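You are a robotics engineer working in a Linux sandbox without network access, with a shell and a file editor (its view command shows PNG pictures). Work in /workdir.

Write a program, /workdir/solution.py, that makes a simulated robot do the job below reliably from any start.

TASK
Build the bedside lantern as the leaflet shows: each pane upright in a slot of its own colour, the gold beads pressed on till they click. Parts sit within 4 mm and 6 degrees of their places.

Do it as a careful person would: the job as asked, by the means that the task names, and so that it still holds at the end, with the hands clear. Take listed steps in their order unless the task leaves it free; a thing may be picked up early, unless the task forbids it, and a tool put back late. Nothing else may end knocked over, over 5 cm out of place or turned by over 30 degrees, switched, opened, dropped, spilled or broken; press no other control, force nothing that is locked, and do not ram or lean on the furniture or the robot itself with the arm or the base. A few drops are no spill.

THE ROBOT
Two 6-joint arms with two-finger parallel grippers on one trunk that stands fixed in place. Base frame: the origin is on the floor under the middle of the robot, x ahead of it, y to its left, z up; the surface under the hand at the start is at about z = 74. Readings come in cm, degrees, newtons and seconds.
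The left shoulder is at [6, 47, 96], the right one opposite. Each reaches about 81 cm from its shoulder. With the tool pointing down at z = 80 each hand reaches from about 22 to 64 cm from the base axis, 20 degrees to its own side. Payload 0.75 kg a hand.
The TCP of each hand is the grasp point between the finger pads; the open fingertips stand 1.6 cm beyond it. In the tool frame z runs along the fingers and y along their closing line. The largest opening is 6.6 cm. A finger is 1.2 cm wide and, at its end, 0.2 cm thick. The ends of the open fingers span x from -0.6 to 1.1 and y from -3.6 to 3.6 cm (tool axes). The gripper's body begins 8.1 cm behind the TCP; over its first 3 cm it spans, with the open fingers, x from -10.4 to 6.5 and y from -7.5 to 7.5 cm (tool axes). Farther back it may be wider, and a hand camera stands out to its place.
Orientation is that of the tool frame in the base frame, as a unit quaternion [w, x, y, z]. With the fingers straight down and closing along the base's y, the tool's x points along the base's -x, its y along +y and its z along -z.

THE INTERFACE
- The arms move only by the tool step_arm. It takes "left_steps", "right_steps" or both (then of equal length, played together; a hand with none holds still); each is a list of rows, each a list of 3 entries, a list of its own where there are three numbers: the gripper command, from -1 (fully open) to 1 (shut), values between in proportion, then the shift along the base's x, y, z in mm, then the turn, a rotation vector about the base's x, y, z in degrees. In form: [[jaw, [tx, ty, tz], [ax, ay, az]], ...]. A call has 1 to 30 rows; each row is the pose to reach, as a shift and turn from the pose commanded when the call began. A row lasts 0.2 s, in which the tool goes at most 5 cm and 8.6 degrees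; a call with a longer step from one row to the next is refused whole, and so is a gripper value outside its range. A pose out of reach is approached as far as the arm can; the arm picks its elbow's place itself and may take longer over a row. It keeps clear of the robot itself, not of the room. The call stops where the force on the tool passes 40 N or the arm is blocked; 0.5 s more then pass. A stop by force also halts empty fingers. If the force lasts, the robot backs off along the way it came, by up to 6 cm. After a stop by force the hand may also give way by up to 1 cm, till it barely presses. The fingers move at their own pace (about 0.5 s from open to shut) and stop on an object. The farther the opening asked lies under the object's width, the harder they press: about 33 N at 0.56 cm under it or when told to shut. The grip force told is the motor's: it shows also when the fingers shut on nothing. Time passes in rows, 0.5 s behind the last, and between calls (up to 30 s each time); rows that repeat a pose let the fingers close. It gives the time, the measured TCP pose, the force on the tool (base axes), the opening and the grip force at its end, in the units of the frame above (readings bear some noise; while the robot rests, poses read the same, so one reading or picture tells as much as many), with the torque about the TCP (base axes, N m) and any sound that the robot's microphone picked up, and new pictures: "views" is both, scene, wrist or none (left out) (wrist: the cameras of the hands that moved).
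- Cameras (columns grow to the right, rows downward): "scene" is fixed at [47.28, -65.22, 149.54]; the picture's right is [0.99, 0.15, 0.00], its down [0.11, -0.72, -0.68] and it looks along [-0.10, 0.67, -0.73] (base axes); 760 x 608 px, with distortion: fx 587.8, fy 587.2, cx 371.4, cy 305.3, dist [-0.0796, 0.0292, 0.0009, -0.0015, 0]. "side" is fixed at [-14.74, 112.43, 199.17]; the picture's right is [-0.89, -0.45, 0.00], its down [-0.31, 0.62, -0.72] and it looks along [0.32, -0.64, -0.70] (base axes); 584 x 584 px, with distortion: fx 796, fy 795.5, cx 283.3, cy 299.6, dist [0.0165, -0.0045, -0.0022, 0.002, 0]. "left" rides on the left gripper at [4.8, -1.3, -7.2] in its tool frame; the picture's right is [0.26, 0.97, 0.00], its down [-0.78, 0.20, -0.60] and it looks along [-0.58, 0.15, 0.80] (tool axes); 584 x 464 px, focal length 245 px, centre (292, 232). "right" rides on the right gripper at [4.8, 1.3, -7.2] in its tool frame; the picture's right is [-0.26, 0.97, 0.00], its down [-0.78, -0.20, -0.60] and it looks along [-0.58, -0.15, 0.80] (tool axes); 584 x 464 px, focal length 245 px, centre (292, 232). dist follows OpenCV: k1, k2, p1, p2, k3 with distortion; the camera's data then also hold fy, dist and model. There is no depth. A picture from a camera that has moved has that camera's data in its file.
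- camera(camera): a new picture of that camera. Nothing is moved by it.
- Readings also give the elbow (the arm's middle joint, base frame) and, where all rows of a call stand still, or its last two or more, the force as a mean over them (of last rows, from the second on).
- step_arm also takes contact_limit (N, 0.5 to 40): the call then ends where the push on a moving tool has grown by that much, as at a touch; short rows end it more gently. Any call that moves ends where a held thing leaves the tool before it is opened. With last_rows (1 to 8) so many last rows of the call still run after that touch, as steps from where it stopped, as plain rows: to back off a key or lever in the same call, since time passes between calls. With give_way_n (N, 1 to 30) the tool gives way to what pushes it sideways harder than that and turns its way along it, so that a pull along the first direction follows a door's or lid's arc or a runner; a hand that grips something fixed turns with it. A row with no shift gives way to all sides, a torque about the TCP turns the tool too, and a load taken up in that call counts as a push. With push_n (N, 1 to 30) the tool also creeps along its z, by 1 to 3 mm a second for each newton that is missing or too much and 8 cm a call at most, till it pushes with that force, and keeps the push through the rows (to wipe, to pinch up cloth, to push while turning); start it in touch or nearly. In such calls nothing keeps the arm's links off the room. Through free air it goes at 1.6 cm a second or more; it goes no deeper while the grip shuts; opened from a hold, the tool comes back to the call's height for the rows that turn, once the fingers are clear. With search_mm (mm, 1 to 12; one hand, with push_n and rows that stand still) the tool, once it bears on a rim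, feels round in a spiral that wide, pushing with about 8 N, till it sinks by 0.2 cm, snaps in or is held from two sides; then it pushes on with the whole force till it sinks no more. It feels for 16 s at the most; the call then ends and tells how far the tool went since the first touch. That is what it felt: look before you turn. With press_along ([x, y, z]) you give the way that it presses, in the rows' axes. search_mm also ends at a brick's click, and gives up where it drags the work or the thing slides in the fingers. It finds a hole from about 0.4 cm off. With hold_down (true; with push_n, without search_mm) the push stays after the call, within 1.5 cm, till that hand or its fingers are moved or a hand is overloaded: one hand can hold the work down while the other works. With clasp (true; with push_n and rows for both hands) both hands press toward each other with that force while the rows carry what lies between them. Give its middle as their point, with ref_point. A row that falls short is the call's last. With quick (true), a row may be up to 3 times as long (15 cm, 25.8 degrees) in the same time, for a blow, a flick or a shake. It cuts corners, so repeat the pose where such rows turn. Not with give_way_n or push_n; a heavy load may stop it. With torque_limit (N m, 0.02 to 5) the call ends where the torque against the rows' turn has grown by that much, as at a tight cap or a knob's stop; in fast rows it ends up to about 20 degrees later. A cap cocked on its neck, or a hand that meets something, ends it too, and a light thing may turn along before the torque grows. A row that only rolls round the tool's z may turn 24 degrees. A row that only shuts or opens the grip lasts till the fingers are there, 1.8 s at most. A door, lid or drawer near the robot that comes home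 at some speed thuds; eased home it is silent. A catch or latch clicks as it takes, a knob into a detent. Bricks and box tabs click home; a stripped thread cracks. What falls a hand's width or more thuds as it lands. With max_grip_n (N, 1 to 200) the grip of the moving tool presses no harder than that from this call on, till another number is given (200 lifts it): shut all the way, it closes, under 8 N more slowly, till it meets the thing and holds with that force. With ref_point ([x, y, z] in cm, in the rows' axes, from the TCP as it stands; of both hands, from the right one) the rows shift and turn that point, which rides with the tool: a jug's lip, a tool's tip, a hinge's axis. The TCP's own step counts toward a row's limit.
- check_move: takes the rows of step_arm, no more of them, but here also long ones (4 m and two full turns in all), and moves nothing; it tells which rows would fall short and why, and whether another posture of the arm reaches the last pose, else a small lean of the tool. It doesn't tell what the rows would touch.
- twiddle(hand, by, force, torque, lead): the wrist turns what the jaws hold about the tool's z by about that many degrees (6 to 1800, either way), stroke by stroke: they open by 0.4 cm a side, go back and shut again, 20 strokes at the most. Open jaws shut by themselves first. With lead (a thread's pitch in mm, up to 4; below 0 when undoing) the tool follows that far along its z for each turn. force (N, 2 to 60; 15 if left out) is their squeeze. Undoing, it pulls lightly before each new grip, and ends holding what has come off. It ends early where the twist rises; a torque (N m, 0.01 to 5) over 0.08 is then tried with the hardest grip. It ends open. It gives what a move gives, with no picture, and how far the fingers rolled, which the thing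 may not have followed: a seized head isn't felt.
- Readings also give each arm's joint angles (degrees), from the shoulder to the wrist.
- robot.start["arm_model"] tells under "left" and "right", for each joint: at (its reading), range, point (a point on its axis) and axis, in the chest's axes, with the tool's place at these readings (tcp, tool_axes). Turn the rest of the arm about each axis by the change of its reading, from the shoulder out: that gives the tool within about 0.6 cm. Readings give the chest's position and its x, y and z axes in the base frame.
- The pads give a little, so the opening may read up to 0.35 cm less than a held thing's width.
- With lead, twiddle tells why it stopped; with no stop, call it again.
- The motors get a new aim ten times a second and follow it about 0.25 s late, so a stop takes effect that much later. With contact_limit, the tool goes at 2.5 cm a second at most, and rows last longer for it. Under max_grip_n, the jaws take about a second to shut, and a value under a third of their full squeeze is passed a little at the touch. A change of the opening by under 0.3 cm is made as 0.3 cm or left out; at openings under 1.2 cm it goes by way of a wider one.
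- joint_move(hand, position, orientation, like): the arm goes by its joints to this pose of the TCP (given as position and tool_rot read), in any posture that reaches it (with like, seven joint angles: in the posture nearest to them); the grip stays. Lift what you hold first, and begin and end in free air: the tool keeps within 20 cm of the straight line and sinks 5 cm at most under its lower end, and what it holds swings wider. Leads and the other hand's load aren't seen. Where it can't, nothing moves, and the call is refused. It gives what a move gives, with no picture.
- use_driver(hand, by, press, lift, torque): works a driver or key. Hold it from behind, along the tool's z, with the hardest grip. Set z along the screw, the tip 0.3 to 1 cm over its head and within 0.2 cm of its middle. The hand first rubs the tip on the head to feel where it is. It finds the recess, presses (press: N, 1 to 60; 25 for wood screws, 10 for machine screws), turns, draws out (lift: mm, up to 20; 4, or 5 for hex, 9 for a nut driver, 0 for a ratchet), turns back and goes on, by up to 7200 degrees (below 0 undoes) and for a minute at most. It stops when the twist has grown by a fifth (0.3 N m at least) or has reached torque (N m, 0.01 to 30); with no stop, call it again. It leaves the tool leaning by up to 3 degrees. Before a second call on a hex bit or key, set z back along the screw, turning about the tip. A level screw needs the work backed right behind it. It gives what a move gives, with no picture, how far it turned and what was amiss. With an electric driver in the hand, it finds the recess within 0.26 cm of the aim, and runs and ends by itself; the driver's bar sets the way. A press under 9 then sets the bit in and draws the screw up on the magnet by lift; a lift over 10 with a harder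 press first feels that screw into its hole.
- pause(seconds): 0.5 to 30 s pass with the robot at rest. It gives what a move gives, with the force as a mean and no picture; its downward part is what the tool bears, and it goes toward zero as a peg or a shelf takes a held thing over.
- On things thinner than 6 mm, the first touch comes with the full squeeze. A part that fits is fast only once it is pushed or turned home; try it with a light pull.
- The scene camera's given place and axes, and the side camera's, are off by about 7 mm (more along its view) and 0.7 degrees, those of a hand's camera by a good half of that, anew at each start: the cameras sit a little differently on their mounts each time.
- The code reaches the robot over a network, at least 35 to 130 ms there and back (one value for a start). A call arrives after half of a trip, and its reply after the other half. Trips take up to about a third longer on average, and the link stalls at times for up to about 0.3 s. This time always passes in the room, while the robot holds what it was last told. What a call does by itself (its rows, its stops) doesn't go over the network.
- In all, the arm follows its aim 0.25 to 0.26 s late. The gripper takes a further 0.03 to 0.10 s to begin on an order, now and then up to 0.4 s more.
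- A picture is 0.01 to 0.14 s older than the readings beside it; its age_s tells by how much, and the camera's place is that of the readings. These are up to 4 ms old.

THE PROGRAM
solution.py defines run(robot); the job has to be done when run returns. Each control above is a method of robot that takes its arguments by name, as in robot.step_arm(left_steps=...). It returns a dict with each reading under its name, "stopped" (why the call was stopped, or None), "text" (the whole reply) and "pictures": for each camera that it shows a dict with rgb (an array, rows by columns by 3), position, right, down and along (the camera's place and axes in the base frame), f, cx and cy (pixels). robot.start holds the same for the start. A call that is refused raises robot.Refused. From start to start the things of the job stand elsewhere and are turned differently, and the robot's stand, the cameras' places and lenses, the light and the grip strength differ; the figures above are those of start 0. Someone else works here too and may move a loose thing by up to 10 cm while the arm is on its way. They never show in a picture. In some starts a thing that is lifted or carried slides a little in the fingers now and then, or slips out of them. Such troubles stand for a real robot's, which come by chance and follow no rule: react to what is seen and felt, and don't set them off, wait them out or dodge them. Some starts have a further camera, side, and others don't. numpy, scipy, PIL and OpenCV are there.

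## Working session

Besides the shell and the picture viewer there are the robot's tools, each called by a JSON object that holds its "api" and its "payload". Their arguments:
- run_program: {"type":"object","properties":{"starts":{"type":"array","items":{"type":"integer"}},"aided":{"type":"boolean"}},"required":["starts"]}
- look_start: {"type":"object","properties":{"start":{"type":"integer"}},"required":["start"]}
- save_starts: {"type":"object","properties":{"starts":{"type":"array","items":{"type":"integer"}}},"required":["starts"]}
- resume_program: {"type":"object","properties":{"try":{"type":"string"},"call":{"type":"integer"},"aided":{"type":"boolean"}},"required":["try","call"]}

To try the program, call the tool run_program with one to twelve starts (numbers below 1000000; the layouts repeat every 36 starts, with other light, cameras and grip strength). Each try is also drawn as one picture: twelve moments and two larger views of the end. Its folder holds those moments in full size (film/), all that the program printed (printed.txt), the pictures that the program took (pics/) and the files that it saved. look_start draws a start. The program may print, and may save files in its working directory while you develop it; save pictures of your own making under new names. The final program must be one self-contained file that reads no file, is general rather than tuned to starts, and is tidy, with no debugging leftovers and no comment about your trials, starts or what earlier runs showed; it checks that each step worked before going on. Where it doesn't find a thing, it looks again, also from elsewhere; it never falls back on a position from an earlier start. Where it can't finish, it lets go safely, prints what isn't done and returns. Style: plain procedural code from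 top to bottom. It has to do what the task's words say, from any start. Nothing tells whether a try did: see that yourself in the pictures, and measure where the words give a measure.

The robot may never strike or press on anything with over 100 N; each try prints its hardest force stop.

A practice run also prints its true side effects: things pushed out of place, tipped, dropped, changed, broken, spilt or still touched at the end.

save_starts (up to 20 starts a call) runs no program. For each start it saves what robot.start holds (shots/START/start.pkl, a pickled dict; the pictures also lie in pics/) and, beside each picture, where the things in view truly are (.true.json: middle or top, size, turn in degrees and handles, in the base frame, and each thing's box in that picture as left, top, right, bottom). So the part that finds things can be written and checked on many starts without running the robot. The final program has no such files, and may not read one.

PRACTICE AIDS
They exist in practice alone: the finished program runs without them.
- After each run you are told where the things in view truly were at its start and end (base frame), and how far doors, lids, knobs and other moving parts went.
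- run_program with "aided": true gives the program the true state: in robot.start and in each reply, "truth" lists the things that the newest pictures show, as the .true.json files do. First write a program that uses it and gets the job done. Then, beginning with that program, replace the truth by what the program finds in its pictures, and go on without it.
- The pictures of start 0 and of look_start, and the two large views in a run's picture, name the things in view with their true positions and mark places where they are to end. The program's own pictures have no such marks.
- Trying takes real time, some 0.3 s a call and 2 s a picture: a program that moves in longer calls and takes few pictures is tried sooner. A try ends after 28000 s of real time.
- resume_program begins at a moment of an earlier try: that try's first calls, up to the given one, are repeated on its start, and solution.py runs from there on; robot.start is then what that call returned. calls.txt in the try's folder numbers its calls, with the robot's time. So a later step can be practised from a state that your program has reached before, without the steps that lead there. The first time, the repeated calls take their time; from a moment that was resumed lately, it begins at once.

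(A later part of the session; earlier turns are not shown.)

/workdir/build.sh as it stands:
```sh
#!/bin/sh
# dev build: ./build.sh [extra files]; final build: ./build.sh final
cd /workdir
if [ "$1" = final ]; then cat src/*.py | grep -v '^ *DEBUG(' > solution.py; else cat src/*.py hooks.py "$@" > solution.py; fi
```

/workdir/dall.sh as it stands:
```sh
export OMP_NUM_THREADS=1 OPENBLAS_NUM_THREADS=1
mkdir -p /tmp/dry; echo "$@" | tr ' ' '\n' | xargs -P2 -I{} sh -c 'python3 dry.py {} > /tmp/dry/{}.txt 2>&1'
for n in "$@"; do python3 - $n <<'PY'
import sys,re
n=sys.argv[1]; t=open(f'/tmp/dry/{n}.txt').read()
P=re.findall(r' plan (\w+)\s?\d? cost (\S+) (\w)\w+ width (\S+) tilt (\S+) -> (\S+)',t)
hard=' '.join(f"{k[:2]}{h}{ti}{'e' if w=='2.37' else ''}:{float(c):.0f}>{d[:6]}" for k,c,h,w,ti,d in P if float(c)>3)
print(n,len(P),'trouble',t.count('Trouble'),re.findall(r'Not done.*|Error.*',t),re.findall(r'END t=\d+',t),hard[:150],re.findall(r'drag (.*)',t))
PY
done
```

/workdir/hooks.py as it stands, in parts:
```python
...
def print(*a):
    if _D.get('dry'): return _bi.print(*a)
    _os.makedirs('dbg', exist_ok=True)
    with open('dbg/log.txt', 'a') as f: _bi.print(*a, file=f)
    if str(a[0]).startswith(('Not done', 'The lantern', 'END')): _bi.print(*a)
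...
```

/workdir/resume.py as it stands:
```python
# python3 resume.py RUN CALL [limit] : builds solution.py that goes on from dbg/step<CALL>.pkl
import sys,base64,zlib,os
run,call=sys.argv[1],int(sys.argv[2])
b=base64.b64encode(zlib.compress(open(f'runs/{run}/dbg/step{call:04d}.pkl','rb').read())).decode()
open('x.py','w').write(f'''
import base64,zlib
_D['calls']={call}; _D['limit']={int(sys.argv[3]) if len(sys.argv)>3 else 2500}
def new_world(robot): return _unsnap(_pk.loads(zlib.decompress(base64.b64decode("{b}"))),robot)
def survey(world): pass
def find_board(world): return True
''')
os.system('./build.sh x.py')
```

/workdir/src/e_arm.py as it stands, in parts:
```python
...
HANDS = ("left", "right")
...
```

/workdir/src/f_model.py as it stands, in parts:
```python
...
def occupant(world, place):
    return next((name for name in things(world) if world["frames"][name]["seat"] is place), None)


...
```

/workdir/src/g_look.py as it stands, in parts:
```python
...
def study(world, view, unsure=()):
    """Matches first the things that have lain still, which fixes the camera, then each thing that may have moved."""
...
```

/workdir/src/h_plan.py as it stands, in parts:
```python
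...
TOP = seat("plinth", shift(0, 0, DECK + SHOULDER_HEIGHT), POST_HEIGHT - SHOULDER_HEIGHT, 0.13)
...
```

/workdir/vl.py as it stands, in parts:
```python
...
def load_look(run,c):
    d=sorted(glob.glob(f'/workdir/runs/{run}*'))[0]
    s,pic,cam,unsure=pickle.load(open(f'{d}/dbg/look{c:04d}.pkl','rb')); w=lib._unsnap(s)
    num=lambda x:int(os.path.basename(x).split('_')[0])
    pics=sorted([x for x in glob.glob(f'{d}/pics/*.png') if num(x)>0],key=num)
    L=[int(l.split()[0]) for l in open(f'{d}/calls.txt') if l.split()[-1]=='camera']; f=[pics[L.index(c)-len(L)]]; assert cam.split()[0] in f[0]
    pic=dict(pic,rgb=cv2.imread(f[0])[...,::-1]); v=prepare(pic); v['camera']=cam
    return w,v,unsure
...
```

```bash
cd /workdir; cat src/d_kit.py; cat src/g_look.py
```

```text
# ---------------------------------------------------------------- the kit; each part's origin is the middle of its foot

WOOD, STAND, CLOTH, WAX = (150, 110, 70), (105, 72, 42), (184, 161, 135), (208, 181, 143)
RED, BRASS, GOLD, DARK, GREY = (108, 49, 35), (175, 115, 35), (150, 100, 22), (36, 13, 3), (45, 42, 40)
FRAME = {"blue": (70, 97, 148), "orange": (220, 117, 45), "green": (88, 130, 65)}
WINDOW = {"blue": (190, 200, 205), "orange": (255, 195, 120), "green": (205, 215, 140)}
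TABLE_HEIGHT, BOARD_THICKNESS = 74.0, 0.6
BOARD_X, BOARD_Y = (-19.97, 12.86), (-41.8, 41.8)
DECK, SOCKET_RIM, RING_RIM = 2.02, 3.75, 2.73
PANE_HEIGHT, SHOULDER_HEIGHT, POST_HEIGHT, EAVES, BEAD_LENGTH = 11.53, 11.77, 14.1, 0.52, 2.37
CORNERS = turn("z", 30 + 60 * np.arange(6)) @ shift(7.793, 0)
SIDES = turn("z", 60 * np.arange(6)) @ shift(6.751, 0)
SIDE_COLOURS = ["blue", "orange", "green"] * 2
POST_STANDS = shift(-13.0, -15 - 4.4 * np.arange(6))
PANE_STANDS = shift(np.repeat([-9.5, 5.5], 3), np.tile([18.0, 27.0, 36.0], 2))
STAND_COLOURS = ["orange", "blue", "green", "blue", "green", "orange"]


def disc(T, radius, height, colour):
    """A thin disc on a surface: the opening of a hole, or a face that catches the light."""
    return solid(apply(T, lathe([(radius, height - 0.01), (radius, height + 0.01)])), colour)


def board_shape():
    """The board with its stands and pegs, the table under it and the room that the leaflet takes behind it."""
    solids = [solid(box(BOARD_X, BOARD_Y, (-BOARD_THICKNESS, 0)), WOOD),
              solid(box((-24, 45), (-58, 58), (-4, -BOARD_THICKNESS)), CLOTH, edges=False)]
    solids += [solid(box((x, x + 6), (-24, 24), (-BOARD_THICKNESS, z)), CLOTH, edges=False) for x, z in ((17, 11), (23, 22), (29, 32))]
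    solids += [solid(apply(T, lathe([(1.18, 0), (1.18, 1.68)], 16)), STAND) for T in POST_STANDS]
    solids += [solid(apply(T, box((-0.88, 0.88), (-2.3, 2.3), (0, 1.45))), STAND) for T in PANE_STANDS]
    solids += [solid(lathe([(0.3, 0), (0.3, 0.6)], 8) + (-14.5, 4.18 * k - 10, 0), STAND, edges=False) for k in range(6)]
    return shape(solids)


def plinth_shape():
    solids = [solid(lathe([(9.64, 0.5), (9.75, 0.72), (9.75, 1.8), (9.64, DECK)], 6), RED),
              solid(lathe([(2.324, DECK), (2.324, RING_RIM)], 32), BRASS), disc(np.eye(4), 1.978, RING_RIM, RED)]
    for corner, side, colour in zip(CORNERS, SIDES, SIDE_COLOURS):
        solids += [solid(apply(corner, lathe([(0.937, DECK), (0.937, SOCKET_RIM)])), BRASS),
                   disc(corner, 0.614, SOCKET_RIM, DARK)]
        solids += [solid(apply(side, box((0.285 * s, 0.692 * s), (-2.29, 2.29), (DECK, 3.19))), FRAME[colour])
                   for s in (-1, 1)]
    return shape(solids)


def candle_shape():
    return shape([solid(lathe([(1.896, 0), (1.896, 4.95)]), WAX), disc(np.eye(4), 1.9, 4.96, (255, 238, 200)),
                  solid(lathe([(0.2, 4.96), (0.4, 5.8), (0.08, 6.8)], 12), (225, 145, 50))])


def pane_shape(colour):
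    return shape([solid(box((-0.259, 0.259), (-2.816, 2.816), (0, PANE_HEIGHT)), FRAME[colour]),
                  solid(box((-0.265, 0.265), (-2.453, 2.453), (3.2, 11.167)), WINDOW[colour]),
                  solid(box((-0.265, 0.265), (-2.453, 2.453), (2.6, 3.2)), WINDOW[colour], edges=False)])


def post_shape():
    return shape([solid(lathe([(0.41, 0), (0.565, 0.12), (0.565, 1.77)]), RED),
                  solid(lathe([(0.825, 1.77), (0.825, SHOULDER_HEIGHT)]), RED),
                  solid(lathe([(0.335, SHOULDER_HEIGHT), (0.335, 13.59), (0.147, POST_HEIGHT)], 16), RED)])


def roof_shape():
    solids = [solid(lathe(profile, 6), RED) for profile in
              ([(9.574, 0), (9.574, EAVES)], [(6.22, EAVES), (3.13, 1.52)], [(3.13, 1.52), (1.17, 3.21)])]
    solids.append(solid(lathe([(1.087, 3.21), (1.087, 5.14), (0.59, 5.65)]), BRASS))
    return shape(solids + [disc(corner, 0.457, EAVES, DARK) for corner in CORNERS])


def bead_shape():
    return shape([solid(lathe([(0.78, 0), (0.875, 0.2), (0.875, 1.63), (0.8, 1.94), (0.55, BEAD_LENGTH)]), GOLD),
                  disc(np.eye(4), 0.375, 0, DARK)])


def lying(height, middle):
    """A part on its side with its middle over the origin."""
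    return shift(-middle, 0, height) @ turn("y", 90)


# period: the turn about its own axis after which a part looks the same; rests: the ways it can lie on a flat top
KINDS = {
    "board": {"shape": board_shape(), "colour": WOOD, "period": 360, "rests": [np.eye(4)]},
    "plinth": {"shape": plinth_shape(), "colour": RED, "period": 180, "rests": [np.eye(4)]},
    "candle": {"shape": candle_shape(), "colour": WAX, "period": 15, "rests": [np.eye(4), lying(1.9, 2.5)]},
    "post": {"shape": post_shape(), "colour": RED, "period": 15, "rests": [lying(0.825, 6.8)]},
    "roof": {"shape": roof_shape(), "colour": RED, "period": 60, "rests": [np.eye(4)]},
    "bead": {"shape": bead_shape(), "colour": GOLD, "period": 15, "rests": [lying(0.875, 1.15), np.eye(4)]},
    **{colour + " pane": {"shape": pane_shape(colour), "colour": FRAME[colour], "period": 180, "rests": [lying(0.26, 5.8)]}
       for colour in FRAME}}


# ---------------------------------------------------------------- matching the model to a picture

GOOD_FIT = 0.33
SURE = 1.5  # the evidence from which it is taken as known which end of a bead has the hole
TIPPED = 4.8  # the lean at which a pane that has lost its balance comes to rest in its slot


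def samples(world, view, wanted, spacing, most):
    """Edge samples of the wanted things, with how they move in the picture for each of the estimated errors."""
    names, bodies = scenery(world)
    camera = placed(world, view["camera"])
    s = edge_samples(view, camera, bodies, [names.index(name) for name in wanted], spacing, most)
    if s is None:
        return None
    p = apply(inverse(camera), s["point"])
    pull = view["f"] / p[:, 2, None, None] * (camera[:3, :2].T - (p[:, :2] / p[:, 2:])[..., None] * camera[:3, 2])
    pull = np.concatenate([pull, np.radians(np.cross(s["point"][:, None], pull))], axis=2)
    s["slope"], own = np.zeros((len(p), 2, len(world["error"]))), motion(world, view["camera"])
    for b in np.unique(s["body"]):
        s["slope"][s["body"] == b] = pull[s["body"] == b] @ (motion(world, names[b]) - own)
    s["across"], s["name"] = np.einsum("ni,nij->nj", s["normal"], s["slope"]), np.array(names)[s["body"]]
    return s


def sweep(world, view, wanted):
    """Tries many errors within the model's doubt and keeps those that suit the picture best; returns their score."""
    s = samples(world, view, wanted, 4.0, max(120 // len(wanted), 60))
    if s is None:
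        return 0.0
    s = {key: v[::1 + len(v) // 200] for key, v in s.items()}
    variance, shapes = np.linalg.eigh(s["across"] @ world["cov"] @ s["across"].T)
    variance, shapes = np.maximum(variance[-7:], 1e-6), shapes[:, -7:]
    modes, sizes = world["cov"] @ s["across"].T @ shapes / np.sqrt(variance), np.sqrt(variance / len(shapes))
    moves = (s["slope"] @ modes).reshape(-1, len(sizes)).T
    width = float(np.clip(np.round(sizes[-1] / 4), 1.5, 5))
    count = int(np.clip(4 * np.prod(np.maximum(2.5 * sizes / width, 1)), 60, 4000))
    tries = np.vstack([0 * sizes, 1.3 * world["random"].normal(size=(count, len(sizes))) * (sizes > 0.3 * width)])
    for width in (width, max(0.7 * width, 1.5), max(0.45 * width, 1.5), 1.5):
        pixels = s["pixel"] + (tries @ moves).reshape(len(tries), -1, 2)
        scores = edge_scores(view, s, pixels, s["normal"], width) * np.exp(-0.008 * np.sum(tries ** 2, axis=1))
        best = tries[np.argsort(-scores)[:6]]
        steps = world["random"].normal(size=(30, *best.shape)) * np.minimum(0.55 * width / sizes, 0.5)
        tries = np.vstack([best, *(best + steps)])
    world["error"] += modes @ best[0]
    return scores.max() * min(len(s["pixel"]) / 10, 1)


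def absorb(world, view, wanted):
    """Corrects the model by the edges of the wanted things. Returns for each (how well it fits, its count of samples)."""
    prior, cov, fits = world["error"].copy(), world["cov"], {}
    if wanted:
        sweep(world, view, wanted)
    for reach, widths in ((5, (2.5, 2.5, 2, 1.5, 1.2)), (3, (1.2, 1, 0.9, 0.8))):
        s = samples(world, view, wanted, 3.0, 300)
        if s is None:
            world["error"] = prior
            return fits
        J, start = s["across"], world["error"].copy()
        offsets, likely = edge_candidates(view, s, reach)
        doubt, counts = np.sqrt(np.sum(J @ cov * J, axis=1) + 0.8 ** 2), np.bincount(s["body"])[s["body"]]
        for width in widths:
            width = np.minimum(width, doubt)
            near = likely * np.exp(-0.5 * ((offsets - (J @ (world["error"] - start))[:, None]) / width[:, None]) ** 2)
            total = near.sum(1)
            match, target = total / (total + 0.2), np.sum(near * offsets, axis=1) / (total + 1e-9)
            weighted = J.T * (match / width ** 2 / (1 + counts / 40))
            after = np.linalg.solve(np.eye(len(cov)) + cov @ (weighted @ J), cov)
            world["error"] = prior + after @ (weighted @ (target + J @ (start - prior)))
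        fits.update({name: (match[s["name"] == name].mean(), np.sum(s["name"] == name)) for name in map(str, set(s["name"]))})
        wanted = [name for name in wanted if name in fits and fits[name][0] > GOOD_FIT and fits[name][1] >= 8]
    if wanted:
        world["cov"] = (after + after.T) / 2
    else:
        world["error"] = prior
    return fits


def hunt(world, view, name, parent, guesses, doubt, along=()):
    """Puts a thing at the best of several guessed poses, each tried with some leeway; returns the score."""
    def put_at(T, leeway):
        set_frame(world, name, parent, T, np.zeros(6), known=True)
        add_doubt(world, name, leeway, placed(world, parent) @ shift(apply(T, middle_of(world, name))))

    error, results = world["error"].copy(), []
    for T in guesses:
        put_at(T, doubt)
        results.append((sweep(world, view, [name, *along]), relative(world, name, parent)))
        world["error"] = error.copy()
    score, T = max(results, key=lambda result: result[0])
    put_at(T, np.minimum(doubt, spread(1.0, 8.0)))
    return score


def allow_slip(world, name, amount):
    """Allows for a thing having slid by about this much: in the fingers, in its seat or on the board."""
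    parent = world["frames"][name]["parent"]
    if parent in HANDS:
        add_doubt(world, name, amount * spread((1, 0.06, 1), (0.9, 14, 0.9)), placed(world, parent) @ shift(0.3, 0, 1.0))
    elif parent == "plinth":
        add_doubt(world, name, amount * spread((0.3, 0.3, 0.2), 5))
    else:
        add_doubt(world, name, amount * spread((1, 1, 0.05), (0.5, 0.5, 8)), shift(centre(world, name)))


def poor(fit):
    return fit is not None and fit[0] < GOOD_FIT and fit[1] >= 14


def good(fit):
    return fit is not None and fit[0] > 0.42 and fit[1] >= 12


def amiss(fit, least):
    """Whether a fit is hardly better than chance although at least so many samples are in view."""
    return fit is not None and fit[0] < 0.2 and fit[1] >= least


def joint_fit(fits, names):
    """The fit of several things taken together."""
    shares, counts = np.reshape([fits[name] for name in names if name in fits], (-1, 2)).T
    return shares @ counts / max(counts.sum(), 1), counts.sum()


def study(world, view, unsure=()):
    """Matches first the things that have lain still, which fixes the camera, then each thing that may have moved."""
    alone = [name for name in things(world) if name in unsure or world["frames"][name]["parent"] in HANDS]
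    still, before = [name for name in things(world) if name not in alone], remember(world)
    fits = absorb(world, view, still)
    if poor(fits.get("board")):
        first = remember(world)
        restore(world, before)
        add_doubt(world, "board", spread((0.3, 0.3, 0.05), (0.1, 0.1, 0.8)))
        add_doubt(world, world["frames"][view["camera"]]["parent"] or "board", spread(0.15, 0.4))
        again = absorb(world, view, still)
        if good(again.get("board")) and joint_fit(again, still)[0] > joint_fit(fits, still)[0] + 0.1:
            fits = again
        else:
            restore(world, first)
    for name in alone:
        fits.update(absorb(world, view, [name]))
    for name in slotted_panes(world):
        if name in fits and not (world["frames"][name]["checked"] and good(fits[name])):
            fits.update(weigh_leans(world, view, name))
    for name, fit in fits.items():
        frame = world["frames"][name]
        if frame["kind"] == "bead" and frame["parent"] != "plinth" and (frame["evidence"] < 2 * SURE or not good(fit) or name in alone):
            fits[name] = fit = weigh_ends(world, view, name) or fit
        if name in fallen(world) and name not in alone and fit[1] >= 100:
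            T = relative(world, name, "board")
            hunt(world, view, name, "board", [T, T @ end_for_end(world, name)], spread(0.2, 2))
            fits[name] = fit = absorb(world, view, [name]).get(name, fit)
        if poor(fit) and name != "board" and (name in alone or fit[1] >= 40):
            before = remember(world)
            allow_slip(world, name, 0.8 if name in alone else 0.4)
            fit = absorb(world, view, [name]).get(name)
            if good(fit):
                fits[name] = fit
            else:
                restore(world, before)
    return fits


def lean_score(world, view, name, lean):
    """Gives a pane this lean in its slot; returns how well the edges that a lean would shift match, and their count."""
    frame = world["frames"][name]
    set_frame(world, name, "plinth", frame["seat"]["pose"] @ turn("y", lean), spread(0.06, 0.7))
    s, axis = samples(world, view, [name], 3.0, 200), frame["slot"].start + 4
    telling = [] if s is None else np.flatnonzero(np.abs(s["across"][:, axis]) * TIPPED > 2.5)
    if len(telling) == 0:
        return 0.0, 0
    s = {key: v[telling] for key, v in s.items()}
    pixels = s["pixel"] + np.multiply.outer([-0.6, 0, 0.6], s["slope"][:, :, axis])
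    return edge_scores(view, s, pixels, s["normal"], 1.5).max(), len(telling)


def weigh_leans(world, view, name):
    """Tests whether a pane in a slot is upright or has tipped to either side. If the picture shows clearly that the
    model has it wrong, corrects the model and returns the new fits."""
    before, leans = remember(world), (-TIPPED, 0, TIPPED)
    scores, counts = np.transpose([lean_score(world, view, name, lean) for lean in leans])
    restore(world, before)
    best = scores.argmax()
    if counts[best] < 20 or counts.min() < 14 or scores[best] < max(0.35, 2.2 * np.median(scores)):
        return {}
    world["frames"][name]["checked"] = True
    if abs(leans[best] - lean_of(world, name)) < 0.65 * TIPPED:
        return {}
    DEBUG("tipped", name, view["camera"], counts, scores)
    lean_score(world, view, name, leans[best])
    return absorb(world, view, [name])


def weigh_ends(world, view, name):
    """Tests for the hole in the end of a bead that faces the camera. If the model has the bead the wrong way round by
    all the evidence so far, turns it and returns its new fit."""
    frame, before, doubt = world["frames"][name], remember(world), spread(0.12, (6, 6, 0))
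    facing = unit(middle_of(world, name) - relative(world, view["camera"], name)[:3, 3])[2]
    if abs(facing) < 0.45:
        return None
    T = relative(world, name, frame["parent"])
    turned = T @ end_for_end(world, name)
    set_frame(world, name, frame["parent"], T if facing > 0 else turned, doubt)
    absorb(world, view, [name])
    s = samples(world, view, [name], 2.0, 300)
    restore(world, before)
    if s is None or np.sum(s["part"] == 1) < 10 or np.sum(s["part"] == 0) < 10:
        return None
    is_glaring = np.median(look_up(view["rgb"], s["pixel"][s["part"] == 1])[:, 1]) > 190
    offsets, likely = edge_candidates(view, s, 3)
    match = 1 - 0.2 / (0.2 + np.sum(likely * np.exp(-0.5 * (offsets / 0.8) ** 2), axis=1))
    outline, rim = match[s["part"] == 0], match[s["part"] == 1]
    vote = np.clip(rim.mean() - 0.15, -0.15, 0.3) * min(len(rim), 30) * (facing - 0.3 * np.sign(facing))
    evidence = min(frame["evidence"], 2 * SURE) + vote * (outline.mean() > 0.35 and not is_glaring)
    DEBUG("ends", name, view["camera"], (facing, rim.mean(), len(rim), outline.mean()), evidence)
    frame["evidence"] = abs(evidence)
    if evidence >= 0:
        return None
    set_frame(world, name, frame["parent"], turned, doubt)
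    return absorb(world, view, [name]).get(name)


# ---------------------------------------------------------------- finding things

PROPPED = (shift(0, 0, np.array([1.2, 1.4, 1.4, 2.9, 2.9, 1.6, 1.6])) @ turn("y", [0, 14, -14, 30, -30, 0, 0])
           @ turn("x", [0, 0, 0, 0, 0, 30, -30]))


def open_ground(world, view):
    """The picture's colours without their cast, and how far each is from the bare board or table expected there."""
    camera, (names, bodies) = placed(world, view["camera"]), scenery(world)
    pixels = np.stack(np.meshgrid(*(np.arange(1.5, size, 4) for size in view["size"])), axis=-1)
    _, which, part, _ = cast(bodies, camera[:3, 3], rays_through(view, camera, pixels.reshape(-1, 2)))
    ground = np.where(which == names.index("board"), part, -1).reshape(pixels.shape[:2])
    wood = look_up(view["tint"], pixels)[ground == 0]
    colours = view["tint"] - (np.median(wood, axis=0) - tint(WOOD) if len(wood) > 50 else 0)
    ground = cv2.resize(ground.astype(np.float32), tuple(map(int, view["size"])), interpolation=cv2.INTER_NEAREST)
    unlike = np.where(ground > 0, colour_distance(colours, CLOTH), colour_distance(colours, WOOD))
    return colours, unlike * (cv2.erode(ground, np.ones((5, 5))) >= 0)


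def colour_distance(colours, rgb):
    return np.min([np.linalg.norm(colours - tint(shade * np.array(rgb)), axis=-1) for shade in (1.2, 0.9, 0.65, 0.45)], axis=0)


def colour_spots(world, view, ground, kind):
    """The rays, in the board's frame, to patches of the kind's colour that the model does not explain; largest first."""
    colours, unlike = ground
    mask = (colour_distance(colours, KINDS[kind]["colour"]) < np.minimum(0.8 * unlike - 0.03, 0.35)).astype(np.uint8)
    _, _, stats, centres = cv2.connectedComponentsWithStats(cv2.morphologyEx(mask, cv2.MORPH_CLOSE, np.ones((3, 3))))
    camera = relative(world, view["camera"], "board")
    rays, eye = rays_through(view, camera, centres[1:]), camera[:3, 3]
    distance = (eye[2] - 1.0) / np.maximum(-rays[:, 2], 0.01)
    spots, area = eye + rays * distance[:, None], stats[1:, cv2.CC_STAT_AREA] * (distance / view["f"]) ** 2
    outline = np.prod(np.sort(np.ptp(KINDS[kind]["shape"]["points"], axis=0))[1:])
    fair = (area > 0.12 * outline) & (area < 2.5 * outline) & (distance < 0.2 * view["f"])
    fair &= (np.abs(spots[:, 0] + 4) < 22) & (np.abs(spots[:, 1]) < 56)
    return [rays[k] for k in np.argsort(-area) if fair[k]]


def ground_height(x, y):
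    """Height of the board or table at a place in the board's frame."""
    return 0.0 if BOARD_X[0] < x < BOARD_X[1] and BOARD_Y[0] < y < BOARD_Y[1] else -BOARD_THICKNESS


def resting_guesses(world, name, eye, ray):
    """Poses in the board's frame in which the thing could rest with its middle on the ray; a long thing may also be
    propped up on something or have landed on its foot."""
    kind, guesses = kind_of(world, name), []
    for rest in kind["rests"] + ([np.eye(4), *PROPPED @ kind["rests"][0]] if is_long(world, name) else []):
        height = apply(rest, middle_of(world, name))[2]
        x, y, _ = eye + ray * (height - eye[2]) / ray[2]
        x, y, z = eye + ray * (height + ground_height(x, y) - eye[2]) / ray[2]
        yaws = np.arange(0, kind["period"], 20) if rest[2, 2] > 0.5 else np.arange(0, 360, 30)
        guesses += list(shift(x, y, z - height) @ turn("z", yaws) @ rest)
    return guesses


def refute(world, name):
    """Notes that a thing is not where the model has it; if this recurs, the camera that found it is believed less."""
    frame = world["frames"][name]
    if frame["known"]:
        world["refuted"].append((frame["finder"], centre(world, name)))
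    frame["known"] = False


def confirm(world, view, name, guesses, doubt, place=None):
    """Accepts the best of the guessed poses for a thing if the picture bears it out, and then returns its fit."""
    before = remember(world)
    score = hunt(world, view, name, place["parent"] if place else "board", guesses, doubt)
    fit, count = absorb(world, view, [name]).get(name, (0, 0))
    middles = np.array([centre(world, other) for other in things(world, world["frames"][name]["kind"])])
    twins = np.linalg.norm(middles - centre(world, name), axis=1) < 1.5
    DEBUG(name, view["camera"], score, fit, count, centre(world, name))
    blunders = sum(finder == view["camera"] and np.linalg.norm(at - centre(world, name)) < 3 for finder, at in world["refuted"])
    needed = 0.36 + 1.2 / np.sqrt(max(count, 1)) + 0.1 * max(blunders - 1, 0)
    if count >= 14 and good((fit, count)) and (score + fit) / 2 > needed and twins.sum() == 1:
        world["frames"][name].update(sightings=0, misses=0, inspections=0, searches=0, seat=place, finder=view["camera"])
        if place is None:
            world["frames"][name].update(fast=False, evidence=0, shunned=0)
        return fit, count
    restore(world, before)
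    return None


def find_on_ray(world, view, name, ray):
    """Tries all the ways in which a thing could rest on a ray from the camera; returns its fit if one is borne out."""
    leeway = 0.3 + 0.12 * np.ptp(kind_of(world, name)["shape"]["points"], axis=0).max()
    rocking = 5.0 if is_long(world, name) else 0.3
    guesses = resting_guesses(world, name, relative(world, view["camera"], "board")[:3, 3], ray)
    return confirm(world, view, name, guesses, spread((leeway, leeway, 0.1 * rocking), (rocking, rocking, 10)))


def discover(world, view):
    """Looks in a studied picture for the things whose place is not known: in their last seats, then by their colours.

    The candle has nearly the colour of the table, so until it has been handled its shape is tried all over the board.
    """
    for name in missing(world):
        frame = world["frames"][name]
        if frame["seat"] is not None and occupant(world, frame["seat"]) is None:
            confirm(world, view, name, [frame["seat"]["pose"]], spread(0.1, (2, 3, 1)), frame["seat"])
    for y in range(-40, 41, 4):
        if missing(world, "candle"):
            confirm(world, view, "candle", shift(np.arange(-17, 12, 4), y), spread((1.6, 1.6, 0.03), 0.3))
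    ground = None
    for kind in dict.fromkeys(world["frames"][name]["kind"] for name in missing(world)):
        if kind == "bead" and missing(world, "plinth") + missing(world, "roof") or kind == "candle" and not world["begun"]:
            continue
        ground = ground or open_ground(world, view)
        for ray in colour_spots(world, view, ground, kind)[:8]:
            if missing(world, kind) and find_on_ray(world, view, missing(world, kind)[0], ray):
                ground = open_ground(world, view)


def find_base(world, view, base):
    """Looks for the board or the plinth, with all that stands on it, round the place where it was."""
    before, parent, along = remember(world), world["frames"][base]["parent"], riders(world, base)
    guesses = [shift(x, y) @ relative(world, base, parent) for x in range(-9, 10, 3) for y in range(-9, 10, 3)]
    hunt(world, view, base, parent, guesses, spread((1.3, 1.3, 0.03), (0.3, 0.3, 12 if parent else 5)), along)
    T, doubt = relative(world, base, parent), spread((0.3, 0.3, 0.03), (0.3, 0.3, 3))
    score = hunt(world, view, base, parent, [T], doubt, along)
    unturned = remember(world)
    if parent and hunt(world, view, base, parent, T @ turn("z", [-60, 60]), doubt, along) < 1.15 * score:
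        restore(world, unturned)
    fits = absorb(world, view, [base, *along])
    DEBUG(base, view["camera"], score, *fits.get(base, (0, 0)), placed(world, base)[:3, 3])
    if not good(fits.get(base)) or fits[base][1] < 60:
        restore(world, before)
        return False
    print(f"The {base} has moved.")
    world["order"] = []
    return True


def lay_out(world, view):
    """Enters the kit in the model and finds the board by the posts and panes that stand on it."""
    set_frame(world, "board", None, np.eye(4), np.zeros(6), kind="board", known=True)
    for k in range(6):
        set_frame(world, f"post {k}", "board", POST_STANDS[k], spread((0.04, 0.04, 0.02), (0.3, 0.3, 0)),
                  kind="post", known=True, seat=STANDS["post"][k])
        set_frame(world, f"pane {k}", "board", PANE_STANDS[k], spread((0.04, 0.1, 0.02), (0.2, 2.5, 0.5)),
                  kind=STAND_COLOURS[k] + " pane", known=True, seat=STANDS["pane"][k])
    for name in ["plinth", "roof", "candle"] + [f"bead {k}" for k in range(6)]:
        set_frame(world, name, "board", np.eye(4), np.zeros(6), kind=name.split()[0], known=False)
    guesses = [shift(x, y, TABLE_HEIGHT + BOARD_THICKNESS) for x in range(38, 71, 8) for y in range(-20, 29, 8)]
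    return hunt(world, view, "board", None, guesses, spread((3, 3, 0.2), (0.1, 0.1, 2.5)), riders(world, "board"))
```

```bash
cd /workdir; for r in 75 85 88; do grep -n "STEP roof\|STEP bead" runs/054_start$r/dbg/log.txt | head -3; done
```

```text
509:#595 t=887 cpu=48 STEP roof top
537:#628 t=935 cpu=50 STEP bead pin0
567:#665 t=990 cpu=53 STEP bead pin0
748:#805 t=1393 cpu=58 STEP roof top
780:#842 t=1441 cpu=60 STEP bead pin0
816:#884 t=1507 cpu=64 STEP bead pin0
614:#701 t=1040 cpu=50 STEP roof top
644:#738 t=1092 cpu=51 STEP bead pin0
678:#777 t=1142 cpu=54 STEP bead pin0
```

```bash
cd /workdir; cat > extra.py <<'E'
_mbo=must_be_open
_st={'n':0}
def must_be_open(world):
    held=any(world[h]['holds']=='roof' for h in HANDS)
    if _st['n']==0 and held: _st['n']=1; print('FAKE put back'); return True
    if _st['n']==1 and occupant(world,TOP): _st['n']=2; print('FAKE open'); return True
    return _mbo(world)
E
python3 resume.py 054_start88 701 1000; ./build.sh x.py extra.py; sed -n 699,704p runs/054_start88/calls.txt | cut -c1-150
```

```text
699 1040.5 s step_arm
700 1040.6 s camera
701 1040.7 s camera
702 1041.0 s camera
703 1042.6 s step_arm
704 1048.6 s step_arm
```

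{"api": "resume_program", "payload": {"try": "054_start88", "call": 701}}

```text
start 88: the program ran to its end; ended at 1495 s after 300 calls; force stops 0; side effects: ln bead2 is still touched; picture: runs/056_start88/film.png
truly, at the start (base frame, cm): lantern plinth middle [57.0, 8.2, 76.5], turned 91.0 degrees; electric candle middle [61.5, -5.4, 78.0], turned 83.0 degrees; lantern post middle [42.9, -10.4, 81.7], turned -91.0 degrees; lantern post middle [42.9, -14.8, 81.7], turned -91.0 degrees; lantern post middle [42.8, -19.2, 81.7], turned -91.0 degrees; lantern post middle [42.7, -23.6, 81.7], turned -91.0 degrees; lantern post middle [42.6, -28.0, 81.7], turned -91.0 degrees; lantern post middle [42.6, -32.4, 81.7], turned -91.0 degrees; green pane middle [47.1, 40.6, 80.4], turned -91.0 degrees; blue pane middle [46.9, 31.6, 80.4], turned -91.0 degrees; orange pane middle [46.7, 22.6, 80.4], turned -91.0 degrees; green pane middle [61.9, 31.3, 80.4], turned -91.0 degrees; blue pane middle [61.7, 22.3, 80.4], turned -91.0 degrees; orange pane middle [62.1, 40.3, 80.4], turned -91.0 degrees; lantern roof middle [57.0, -28.3, 77.4], turned -64.0 degrees; gold bead middle [42.8, 5.8, 75.4], turned 62.0 degrees
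truly, at the end (base frame, cm): lantern plinth middle [57.0, 8.2, 76.5], turned 91.0 degrees; electric candle middle [56.9, 8.2, 80.0], turned 55.0 degrees; lantern post middle [63.8, 4.4, 83.7], turned -104.0 degrees; lantern post middle [57.1, 0.4, 83.7], turned 13.0 degrees; lantern post middle [56.8, 15.9, 83.7], turned -104.0 degrees; lantern post middle [50.2, 4.2, 83.7], turned 28.0 degrees; lantern post middle [63.7, 12.1, 83.7], turned -61.0 degrees; lantern post middle [50.1, 12.0, 83.7], turned -150.0 degrees; green pane middle [53.5, 14.0, 82.4], turned 31.0 degrees; blue pane middle [50.2, 8.1, 82.4], turned -89.0 degrees; orange pane middle [60.2, 14.1, 82.4], turned -30.0 degrees; green pane middle [60.4, 2.3, 82.4], turned -149.0 degrees; blue pane middle [63.7, 8.2, 82.4], turned -89.0 degrees; orange pane middle [53.6, 2.3, 82.4], turned -29.0 degrees; lantern roof middle [57.0, 8.1, 91.3], turned -149.0 degrees; gold bead middle [42.9, 5.8, 75.4], turned 62.0 degrees
END by dev stop
```

```bash
cd /workdir; grep -v "settle\|lower\| ends" runs/056_start88/dbg/log.txt | cut -c1-170 | head -130
```

```text
#701 t=0 cpu=1 STEP roof top
   leans t=   0  -0.3/? -0.2/? -0.1/?  0.0/?  0.2/?  0.0/?
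  #702 look scene n19 mean 0.61 LOW pane 3 0.37/16
 plan roof cost 1.61 right width 2.17 tilt 60 -> top
  #706 look right n2 mean 0.77
  #708 look right n2 mean 0.76
  #711 look right n2 mean 0.75
  #714 look right n1 mean 0.58 roof 0.58/135 d[-0.02  0.   -0.  ] sd 0.07
  #715 look scene n14 mean 0.59 roof 0.55/169 d[0.   0.02 0.  ] sd 0.06
 inspect pane 0 left
  #718 look left  n18 mean 0.62 roof 0.69/73 d[-0.03 -0.02  0.01] sd 0.04 LOW post 5 0.34/49
 inspect pane 1 left
  #720 look left  n19 mean 0.64 roof 0.58/106 d[-0.    0.   -0.01] sd 0.04
FAKE put back
  #723 look right n13 mean 0.67 roof 0.65/135 d[0.02 0.02 0.02] sd 0.33
  #724 look right n13 mean 0.68 roof 0.65/134 d[-0.02  0.01  0.01] sd 0.29
  #727 look right n14 mean 0.61 roof 0.63/136 d[0.01 0.   0.  ] sd 0.24 LOW bead 1 0.32/20
  #733 look right n15 mean 0.69
 put roof [ 0.    0.06  0.05 -0.11  0.05 -0.02] plinth [ 0.65  3.73  0.   -0.07  0.04  1.69]
#733 t=1087 cpu=3 STEP roof top
   leans t=1087  -0.3/? -0.1/? -0.0/?  0.1/?  0.1/?  0.1/?
  #734 look scene n18 mean 0.59
 plan roof cost 1.44 right width 2.17 tilt 60 -> top
  #739 look right n2 mean 0.77
  #741 look right n2 mean 0.75
  #743 look right n2 mean 0.75
  #746 look right n1 mean 0.56 roof 0.56/136 d[-0.04  0.01  0.02] sd 0.10
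  #747 look scene n14 mean 0.61 roof 0.58/168 d[-0.01  0.03 -0.  ] sd 0.09
 inspect pane 0 left
  #749 look left  n17 mean 0.64 roof 0.00/0 d[-0.03 -0.02  0.01] sd 0.06
 inspect pane 1 left
  #751 look left  n19 mean 0.64 roof 0.58/103 d[-0.01  0.   -0.01] sd 0.05
  #757 look right n1 mean 0.62 roof 0.62/137 d[-0.01 -0.   -0.01] sd 0.12
  #758 look left  n16 mean 0.51 roof 0.56/170 d[-0.   -0.04 -0.01] sd 0.04
  #761 look right n1 mean 0.63 roof 0.63/135 d[-0. -0. -0.] sd 0.05
  #762 look left  n12 mean 0.50 roof 0.48/164 d[ 0.   -0.01  0.01] sd 0.04 LOW post 5 0.29/48
  #771 look right n5 mean 0.68
  #772 look left  n12 mean 0.54 LOW post 5 0.19/20
 put roof [ 0.05  0.06  0.03  0.08  0.11 -0.06] plinth [ 0.66  3.79  0.01 -0.07  0.03  1.54]
#772 t=1147 cpu=6 STEP bead pin0
   leans t=1147  -0.2/? -0.1/?  0.0/?  0.2/?  0.2/?  0.1/?
  #773 look scene n13 mean 0.63
 inspect pane 0 left
  #775 look left  n12 mean 0.66
 inspect pane 1 left
  #777 look left  n15 mean 0.58 LOW pane 1 0.31/93 LOW candle 0.30/14
 inspect pane 3 left
  #779 look left  n12 mean 0.57 LOW pane 4 0.17/41
 inspect pane 4 left
  #782 look left  n14 mean 0.57 LOW pane 0 0.32/14 LOW pane 2 0.36/54
 inspect pane 5 left
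  #785 look left  n16 mean 0.61 LOW plinth 0.35/57 LOW pane 3 0.02/14
 inspect pane 1 right
  #788 look right n14 mean 0.64
 inspect pane 4 right
  #790 look right n12 mean 0.61
FAKE open
 plan roof cost 5.64 right width 2.17 tilt 60 -> spare[  0. -28.   0.]
  #794 look right n5 mean 0.67
  #796 look right n5 mean 0.66
  #798 look right n5 mean 0.70
  #803 look right n1 mean 0.61 roof 0.61/134 d[-0.01 -0.   -0.01] sd 0.06
  #805 look right n1 mean 0.59 roof 0.59/134 d[-0. -0. -0.] sd 0.06
  #808 look right n1 mean 0.62 roof 0.62/134 d[-0. -0. -0.] sd 0.47
  #809 look right n1 mean 0.61 roof 0.61/134 d[-0.  0.  0.] sd 0.47
  #813 look right n2 mean 0.72 roof 0.63/134 d[ 0.03 -0.01  0.01] sd 0.46
  #819 look right n2 mean 0.77
 put roof [ 0.03  0.01  0.05  0.09  0.05 -0.25] plinth [ 0.65  3.78  0.   -0.07  0.03  1.6 ]
#819 t=1227 cpu=9 STEP roof top
   leans t=1227  -0.2/? -0.1/?  0.1/?  0.2/?  0.2/?  0.2/?
  #820 look scene n16 mean 0.62
 plan roof cost 1.35 right width 2.17 tilt 60 -> top
  #824 look right n2 mean 0.77
  #826 look right n2 mean 0.75
  #828 look right n2 mean 0.73
  #831 look right n1 mean 0.61 roof 0.61/137 d[-0.04  0.03 -0.02] sd 0.19
  #832 look scene n15 mean 0.61 roof 0.57/168 d[-0.    0.02 -0.01] sd 0.13
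 inspect pane 0 left
  #834 look left  n18 mean 0.62 roof 0.60/121 d[-0.07 -0.    0.  ] sd 0.05
 inspect pane 1 left
  #836 look left  n19 mean 0.63 roof 0.59/103 d[-0.01  0.    0.  ] sd 0.04
  #842 look right n1 mean 0.63 roof 0.63/137 d[ 0.01  0.01 -0.01] sd 0.12
  #843 look left  n16 mean 0.53 roof 0.56/169 d[ 0.   -0.04  0.  ] sd 0.04 LOW plinth 0.33/27
  #849 look right n1 mean 0.64 roof 0.64/134 d[ 0.  0. -0.] sd 0.06
  #850 look left  n15 mean 0.49 roof 0.51/163 d[ 0.01 -0.   -0.  ] sd 0.04 LOW plinth 0.33/15 LOW post 5 0.38/53
  #854 look right n1 mean 0.63 roof 0.63/134 d[ 0.  0. -0.] sd 0.05
  #855 look left  n11 mean 0.49 roof 0.52/168 d[-0.    0.01 -0.02] sd 0.03 LOW post 5 0.33/46
  #857 look right n1 mean 0.64 roof 0.64/134 d[-0. -0.  0.] sd 0.04
  #858 look left  n9 mean 0.56 roof 0.54/168 d[ 0.   -0.   -0.02] sd 0.03 LOW post 5 0.31/43
  #867 look right n6 mean 0.67
  #868 look left  n11 mean 0.58 LOW post 5 0.21/20
 put roof [0.02 0.08 0.03 0.18 0.03 0.13] plinth [ 0.66  3.79  0.01 -0.08  0.05  1.38]
#868 t=1289 cpu=13 STEP bead pin0
   leans t=1289  -0.3/? -0.2/?  0.0/?  0.1/?  0.1/?  0.1/?
  #869 look scene n13 mean 0.62
 inspect pane 0 left
  #871 look left  n12 mean 0.67
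 inspect pane 1 left
  #873 look left  n15 mean 0.57 LOW pane 1 0.31/93 LOW candle 0.17/16
 inspect pane 3 left
  #875 look left  n12 mean 0.56 LOW pane 4 0.15/41
 inspect pane 4 left
  #878 look left  n14 mean 0.58 LOW plinth 0.35/60 LOW pane 2 0.36/53
 inspect pane 5 left
  #881 look left  n15 mean 0.64
 inspect pane 4 right
  #884 look right n12 mean 0.62
 inspect pane 5 right
  #886 look right n12 mean 0.65
 plan bead 1 cost 2.42 right width 1.75 tilt 60 -> pin5
  #890 look right n2 mean 0.65
  #892 look right n2 mean 0.61
  #895 look right n2 mean 0.65
  #899 look right n3 mean 0.57 bead 1 0.63/41 d[-0.01 -0.04 -0.26] sd 0.04
  #902 look right n4 mean 0.66 bead 1 0.76/38 d[ 0.09  0.04 -0.01] sd 0.10
  #903 look left  n6 mean 0.55 bead 1 0.60/24 d[-0.29 -0.25 -0.03] sd 0.05 LOW post 4 0.34/19
  #909 look right n5 mean 0.57 bead 1 0.69/46 d[ 0.01  0.01 -0.01] sd 0.05
  #910 look left  n6 mean 0.53 bead 1 0.58/26 d[-0.02 -0.02  0.  ] sd 0.04 LOW post 4 0.33/19
   #918 press 3 at [0.18 0.04 0.19] F [-9.7 -5.8  4.8]
   #919 press 6 at [0.2  0.15 0.15] F [-8.7 -5.6  8.1]
   #920 press 9 at [0.26 0.15 0.1 ] F [ 7.6  4.9 11.4]
   #921 press 12 at [0.2  0.06 0.05] F [ 6.6  3.4 14.1]
   #922 step_arm: heard: snap
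   #922 press 15 at [ 0.15  0.06 -0.02] F [ 6.2  3.8 17.2]
  #926 look right n3 mean 0.63
  #927 look left  n5 mean 0.52 LOW post 4 0.33/19 LOW post 1 0.37/17
 put bead 1 [ 0.02 -0.    0.02  0.13  2.16  0.01] plinth [ 0.69  3.83  0.01 -0.09  0.02  1.56]
#927 t=1384 cpu=17 STEP bead pin0
   leans t=1384  -0.2/? -0.1/?  0.0/?  0.1/?  0.2/?  0.2/?
  #928 look scene n9 mean 0.61
```

```bash
cd /workdir; export OMP_NUM_THREADS=1 OPENBLAS_NUM_THREADS=1; sed -n 1,40p vl.py; grep -n "ends" runs/054_start83/dbg/log.txt | awk -F: '$1>600' | head -20; grep -n "#778\|#784" runs/054_start83/dbg/log.txt
```

```text
# python3 vl.py RUN CALL... : replays study() on these looks and draws overlays (option -z name: zoom on thing; -n no overlay)
from lib import *
import lib
exec(open('hooks.py').read().split('def DEBUG')[0],lib.__dict__); lib._D['dry']=True
def load_look(run,c):
    d=sorted(glob.glob(f'/workdir/runs/{run}*'))[0]
    s,pic,cam,unsure=pickle.load(open(f'{d}/dbg/look{c:04d}.pkl','rb')); w=lib._unsnap(s)
    num=lambda x:int(os.path.basename(x).split('_')[0])
    pics=sorted([x for x in glob.glob(f'{d}/pics/*.png') if num(x)>0],key=num)
    L=[int(l.split()[0]) for l in open(f'{d}/calls.txt') if l.split()[-1]=='camera']; f=[pics[L.index(c)-len(L)]]; assert cam.split()[0] in f[0]
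    pic=dict(pic,rgb=cv2.imread(f[0])[...,::-1]); v=prepare(pic); v['camera']=cam
    return w,v,unsure
if __name__=='__main__':
    a=sys.argv[1:]; z=None; sc=1.0
    if '-z' in a: i=a.index('-z'); z=a[i+1]; del a[i:i+2]
    if '-s' in a: i=a.index('-s'); sc=float(a[i+1]); del a[i:i+2]
    plain='-n' in a; a=[x for x in a if x!='-n']
    ims=[]
    for c in a[1:]:
        plain=c.endswith('n'); c=c.rstrip('n'); w,v,unsure=load_look(a[0],int(c)); f=study(w,v,unsure); print(c,v['camera'],fs(f))
        k=3 if z else sc
        im=overlay(w,v,k,['board'][:0] or None) if not plain else None
        if plain:
            im=cv2.resize(np.clip(255*(v['rgb']/255)**.8,0,255).astype(np.uint8)[...,::-1],None,fx=k,fy=k,interpolation=cv2.INTER_CUBIC)
            if v['camera'][0] in 'lr': im=im[::-1,::-1].copy()
        if z:
            p=project(v,placed(w,v['camera']),apply(placed(w,z),middle_of(w,z)))[0]*k
            if v['camera'][0] in 'lr': p=np.array(im.shape[1::-1])-p
            R=int(300*sc); im=np.pad(im,((2*R,2*R),(2*R,2*R),(0,0))); x,y=(np.clip(p,-R,np.array(im.shape[1::-1])-3*R)+2*R).astype(int); im=im[y-R:y+R,x-R:x+R].copy()
        cv2.putText(im,c,(4,16),0,.6,(255,255,255),2); ims.append(im)
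    grid(ims,min(len(ims),2 if ims[0].shape[1]>500 else 3))
650:    ends bead 0 left  [-0.51  0.01 29.    0.49] 3.8
653:    ends bead 0 left  [-0.6  0.  34.   0.5] 4.4
656:    ends bead 0 left  [-0.68  0.   34.    0.51] 4.7
660:    ends bead 0 left  [-0.69  0.02 35.    0.17] 3.0
662:    ends bead 0 left  [-0.69  0.35 34.    0.53] 0.7
664:    ends bead 4 right [-0.62  0.03 20.    0.24] 3.0
667:    ends bead 0 left  [-0.72  0.25 35.    0.52] -0.7
669:    ends bead 4 right [-0.62  0.02 20.    0.27] 3.0
670:    ends bead 0 right [ 0.54  0.01 21.    0.55] -0.1
677:    ends bead 0 left  [-0.67  0.31 33.    0.55] -1.7
679:    ends bead 4 right [-0.62  0.02 21.    0.26] 3.0
680:    ends bead 0 right [ 0.57  0.   20.    0.59] 0.9
686:    ends bead 0 left  [ 0.7   0.02 35.    0.55] -0.7
688:    ends bead 0 left  [-0.57  0.03 31.    0.18] 0.7
694:    ends bead 0 left  [-0.57  0.05 32.    0.45] 1.5
696:    ends bead 4 right [-0.62  0.01 21.    0.16] 3.0
699:    ends bead 0 left  [-0.68  0.01 35.    0.57] 3.1
701:    ends bead 4 right [-0.62  0.01 21.    0.17] 3.0
702:    ends bead 0 right [-0.46  0.03 19.    0.51] 3.4
708:    ends bead 0 left  [-0.69  0.2  35.    0.56] 2.4
663:  #778 look left  n10 mean 0.55 bead 0 0.71/51 d[-0.1   0.02 -0.06] sd 0.05 LOW bead 1 0.30/36 LOW post 4 0.35/36
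668:  #784 look left  n10 mean 0.53 bead 0 0.44/91 d[-0.04 -0.    2.24] sd 0.06 LOW bead 1 0.31/40
```

```bash
cd /workdir; export OMP_NUM_THREADS=1 OPENBLAS_NUM_THREADS=1; cat > gl1.py <<'E'
from vl import *
import lib,re
rec=[]
_lu=lib.look_up
def spy(tag,*a):
    if tag=='ends': rec.append((a[0],a[1][:5],np.array(a[2]).ravel().round(2),round(float(a[3]),1),last[0]))
last=[0]
def lu(im,p):
    r=_lu(im,p)
    if sys._getframe(1).f_code.co_name=='weigh_ends': last[0]=np.median(r[:,1])
    return r
lib.look_up=lu; lib.DEBUG=spy
for run in sys.argv[1:]:
    t=open(glob.glob(f'runs/{run}*')[0]+'/dbg/log.txt').read()
    cs=[int(c) for c in re.findall(r'    ends [^\n]*\n  #(\d+) look',t)]
    if run=='054_start83': cs=[c for c in cs if 760<c<830]
    G=[]
    for c in cs[:60]:
        rec.clear(); w,v,u=load_look(run,c); study(w,v,u)
        for r in rec:
            G.append(r[-1])
            if run=='054_start83' or r[-1]>170: print(c,*r)
    print(run,len(G),np.percentile(G,[10,50,90,100]))
E
python3 gl1.py 054_start83 054_start75 054_start76 054_start81
```

```text
766 bead 0 left  [-0.51  0.03 28.    0.49] 3.7 99.140656
768 bead 0 left  [-0.6   0.   34.    0.49] 4.3 84.60117
770 bead 0 left  [-0.68  0.   33.    0.51] 4.7 77.17156
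774 bead 0 left  [-0.7   0.01 35.    0.15] 3.0 66.86582
778 bead 0 left  [-0.69  0.35 34.    0.53] 3.0 248.9947
781 bead 4 right [-0.62  0.03 20.    0.27] 3.0 55.21708
784 bead 0 left  [-0.72  0.26 35.    0.55] 0.7 251.42058
785 bead 4 right [-0.62  0.02 20.    0.27] 3.0 52.624016
785 bead 0 right [ 0.54  0.   21.    0.58] -0.1 136.74873
789 bead 0 left  [-0.67  0.32 34.    0.53] 0.1 245.27597
790 bead 4 right [-0.62  0.02 21.    0.27] 3.0 45.379414
790 bead 0 right [ 0.57  0.   21.    0.62] 0.9 130.46576
797 bead 0 left  [ 0.7   0.02 35.    0.55] -0.7 69.559715
798 bead 0 left  [-0.57  0.03 31.    0.18] 0.7 71.18335
803 bead 0 left  [-0.57  0.05 34.    0.49] 0.7 226.26266
804 bead 4 right [-0.62  0.01 21.    0.21] 3.0 54.343002
807 bead 0 left  [-0.68  0.01 34.    0.55] 1.5 242.86316
808 bead 4 right [-0.62  0.01 21.    0.17] 3.0 56.86293
808 bead 0 right [-0.46  0.02 19.    0.53] 3.4 120.347336
813 bead 0 left  [-0.69  0.24 35.    0.56] 3.0 242.42757
814 bead 4 right [-0.62  0.01 20.    0.19] 3.0 52.949577
817 bead 0 left  [-0.71  0.14 35.    0.55] 2.4 254.10611
818 bead 4 right [-0.62  0.02 20.    0.18] 3.0 53.61482
818 bead 0 right [-0.47  0.01 19.    0.54] 2.7 111.33288
054_start83 24 [ 53.15  91.87 247.88 254.11]
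865 bead 1 left  [-0.96  0.04 35.    0.49] 5.2 177.20642
872 bead 1 left  [-0.96  0.03 35.    0.48] 5.3 177.58209
054_start75 35 [ 37.25  57.27 150.91 177.58]
658 bead 3 left  [-0.83  0.   35.    0.24] 3.0 248.356
662 bead 3 left  [-0.85  0.   35.    0.44] 3.0 249.52711
918 bead 0 left  [-0.51  0.   11.    0.6 ] 3.4 173.38885
054_start76 45 [ 48.28  69.3  146.62 249.53]
740 bead 3 left  [-0.52  0.01 19.    0.63] 3.0 195.76398
897 bead 1 left  [-0.47  0.05 30.    0.41] 3.5 179.27966
054_start81 26 [ 33.1   53.07 143.46 195.76]
```

```bash
cd /workdir; time sh dall.sh 8 7 10 12 16 21 23 26 35 0; ./build.sh; cp -r src old/src_v8
```

```text
8 23 trouble 0 [] ['END t=2049'] bel-180e:7>spare[ bel-180e:7>spare[ bel90:6>pin2 ber-120:11>spare[ []
7 24 trouble 0 [] ['END t=2152'] pal45:7>slot3 par68:3>slot0 pal30:4>slot2 bel52:4>spare[ bel60:4>pin1 bel-117e:7>spare[ ber90:6>pin3 []
10 44 trouble 0 [] ['END t=4255'] pal45:4>slot1 pal30:3>slot2 ber-90:6>pin4 ror15:3>spare[ pal45:4>slot1 pal30:3>slot2 bel75:3>pin0 ber-117e:7>spare[ bel90:4>pin3 []
12 23 trouble 0 [] ['END t=2174'] ber-117e:7>spare[ pal45:4>slot1 pal30:3>slot2 []
16 24 trouble 0 [] ['END t=2233'] bel-180e:8>spare[ por45:3>socket por15:3>stand0 ber60:5>pin2 ber-117e:7>spare[ []
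21 24 trouble 0 [] ['END t=2122'] pal45:5>slot1 pal30:4>slot2 ber-117e:7>spare[ ber-117e:8>spare[ []
23 20 trouble 0 [] ['END t=2041'] ber-60:5>pin5 bel52:3>pin4 []
26 29 trouble 0 [] ['END t=2331'] pal52:6>slot2 pal45:4>slot1 pal45:5>slot1 pal52:6>stand0 pal30:5>stand0 bel60:6>spare[ ber90:6>pin3 bel-180e:7>spare[ bel-180e:7>spare[ ber-180e:7>spa ['19.561025292943327 3.350821015077476']
35 26 trouble 0 [] ['END t=2336'] ber-180e:9>spare[ pal45:6>slot1 pal45:4>slot2 pal45:5>slot2 pal52:5>slot2 bel-180e:7>spare[ ['inf 3.5729452599512284']
0 21 trouble 0 [] ['END t=2029'] por15:3>stand0 ber60:4>pin2 []
real	5m14.940s
user	10m2.136s
sys	0m1.919s
```

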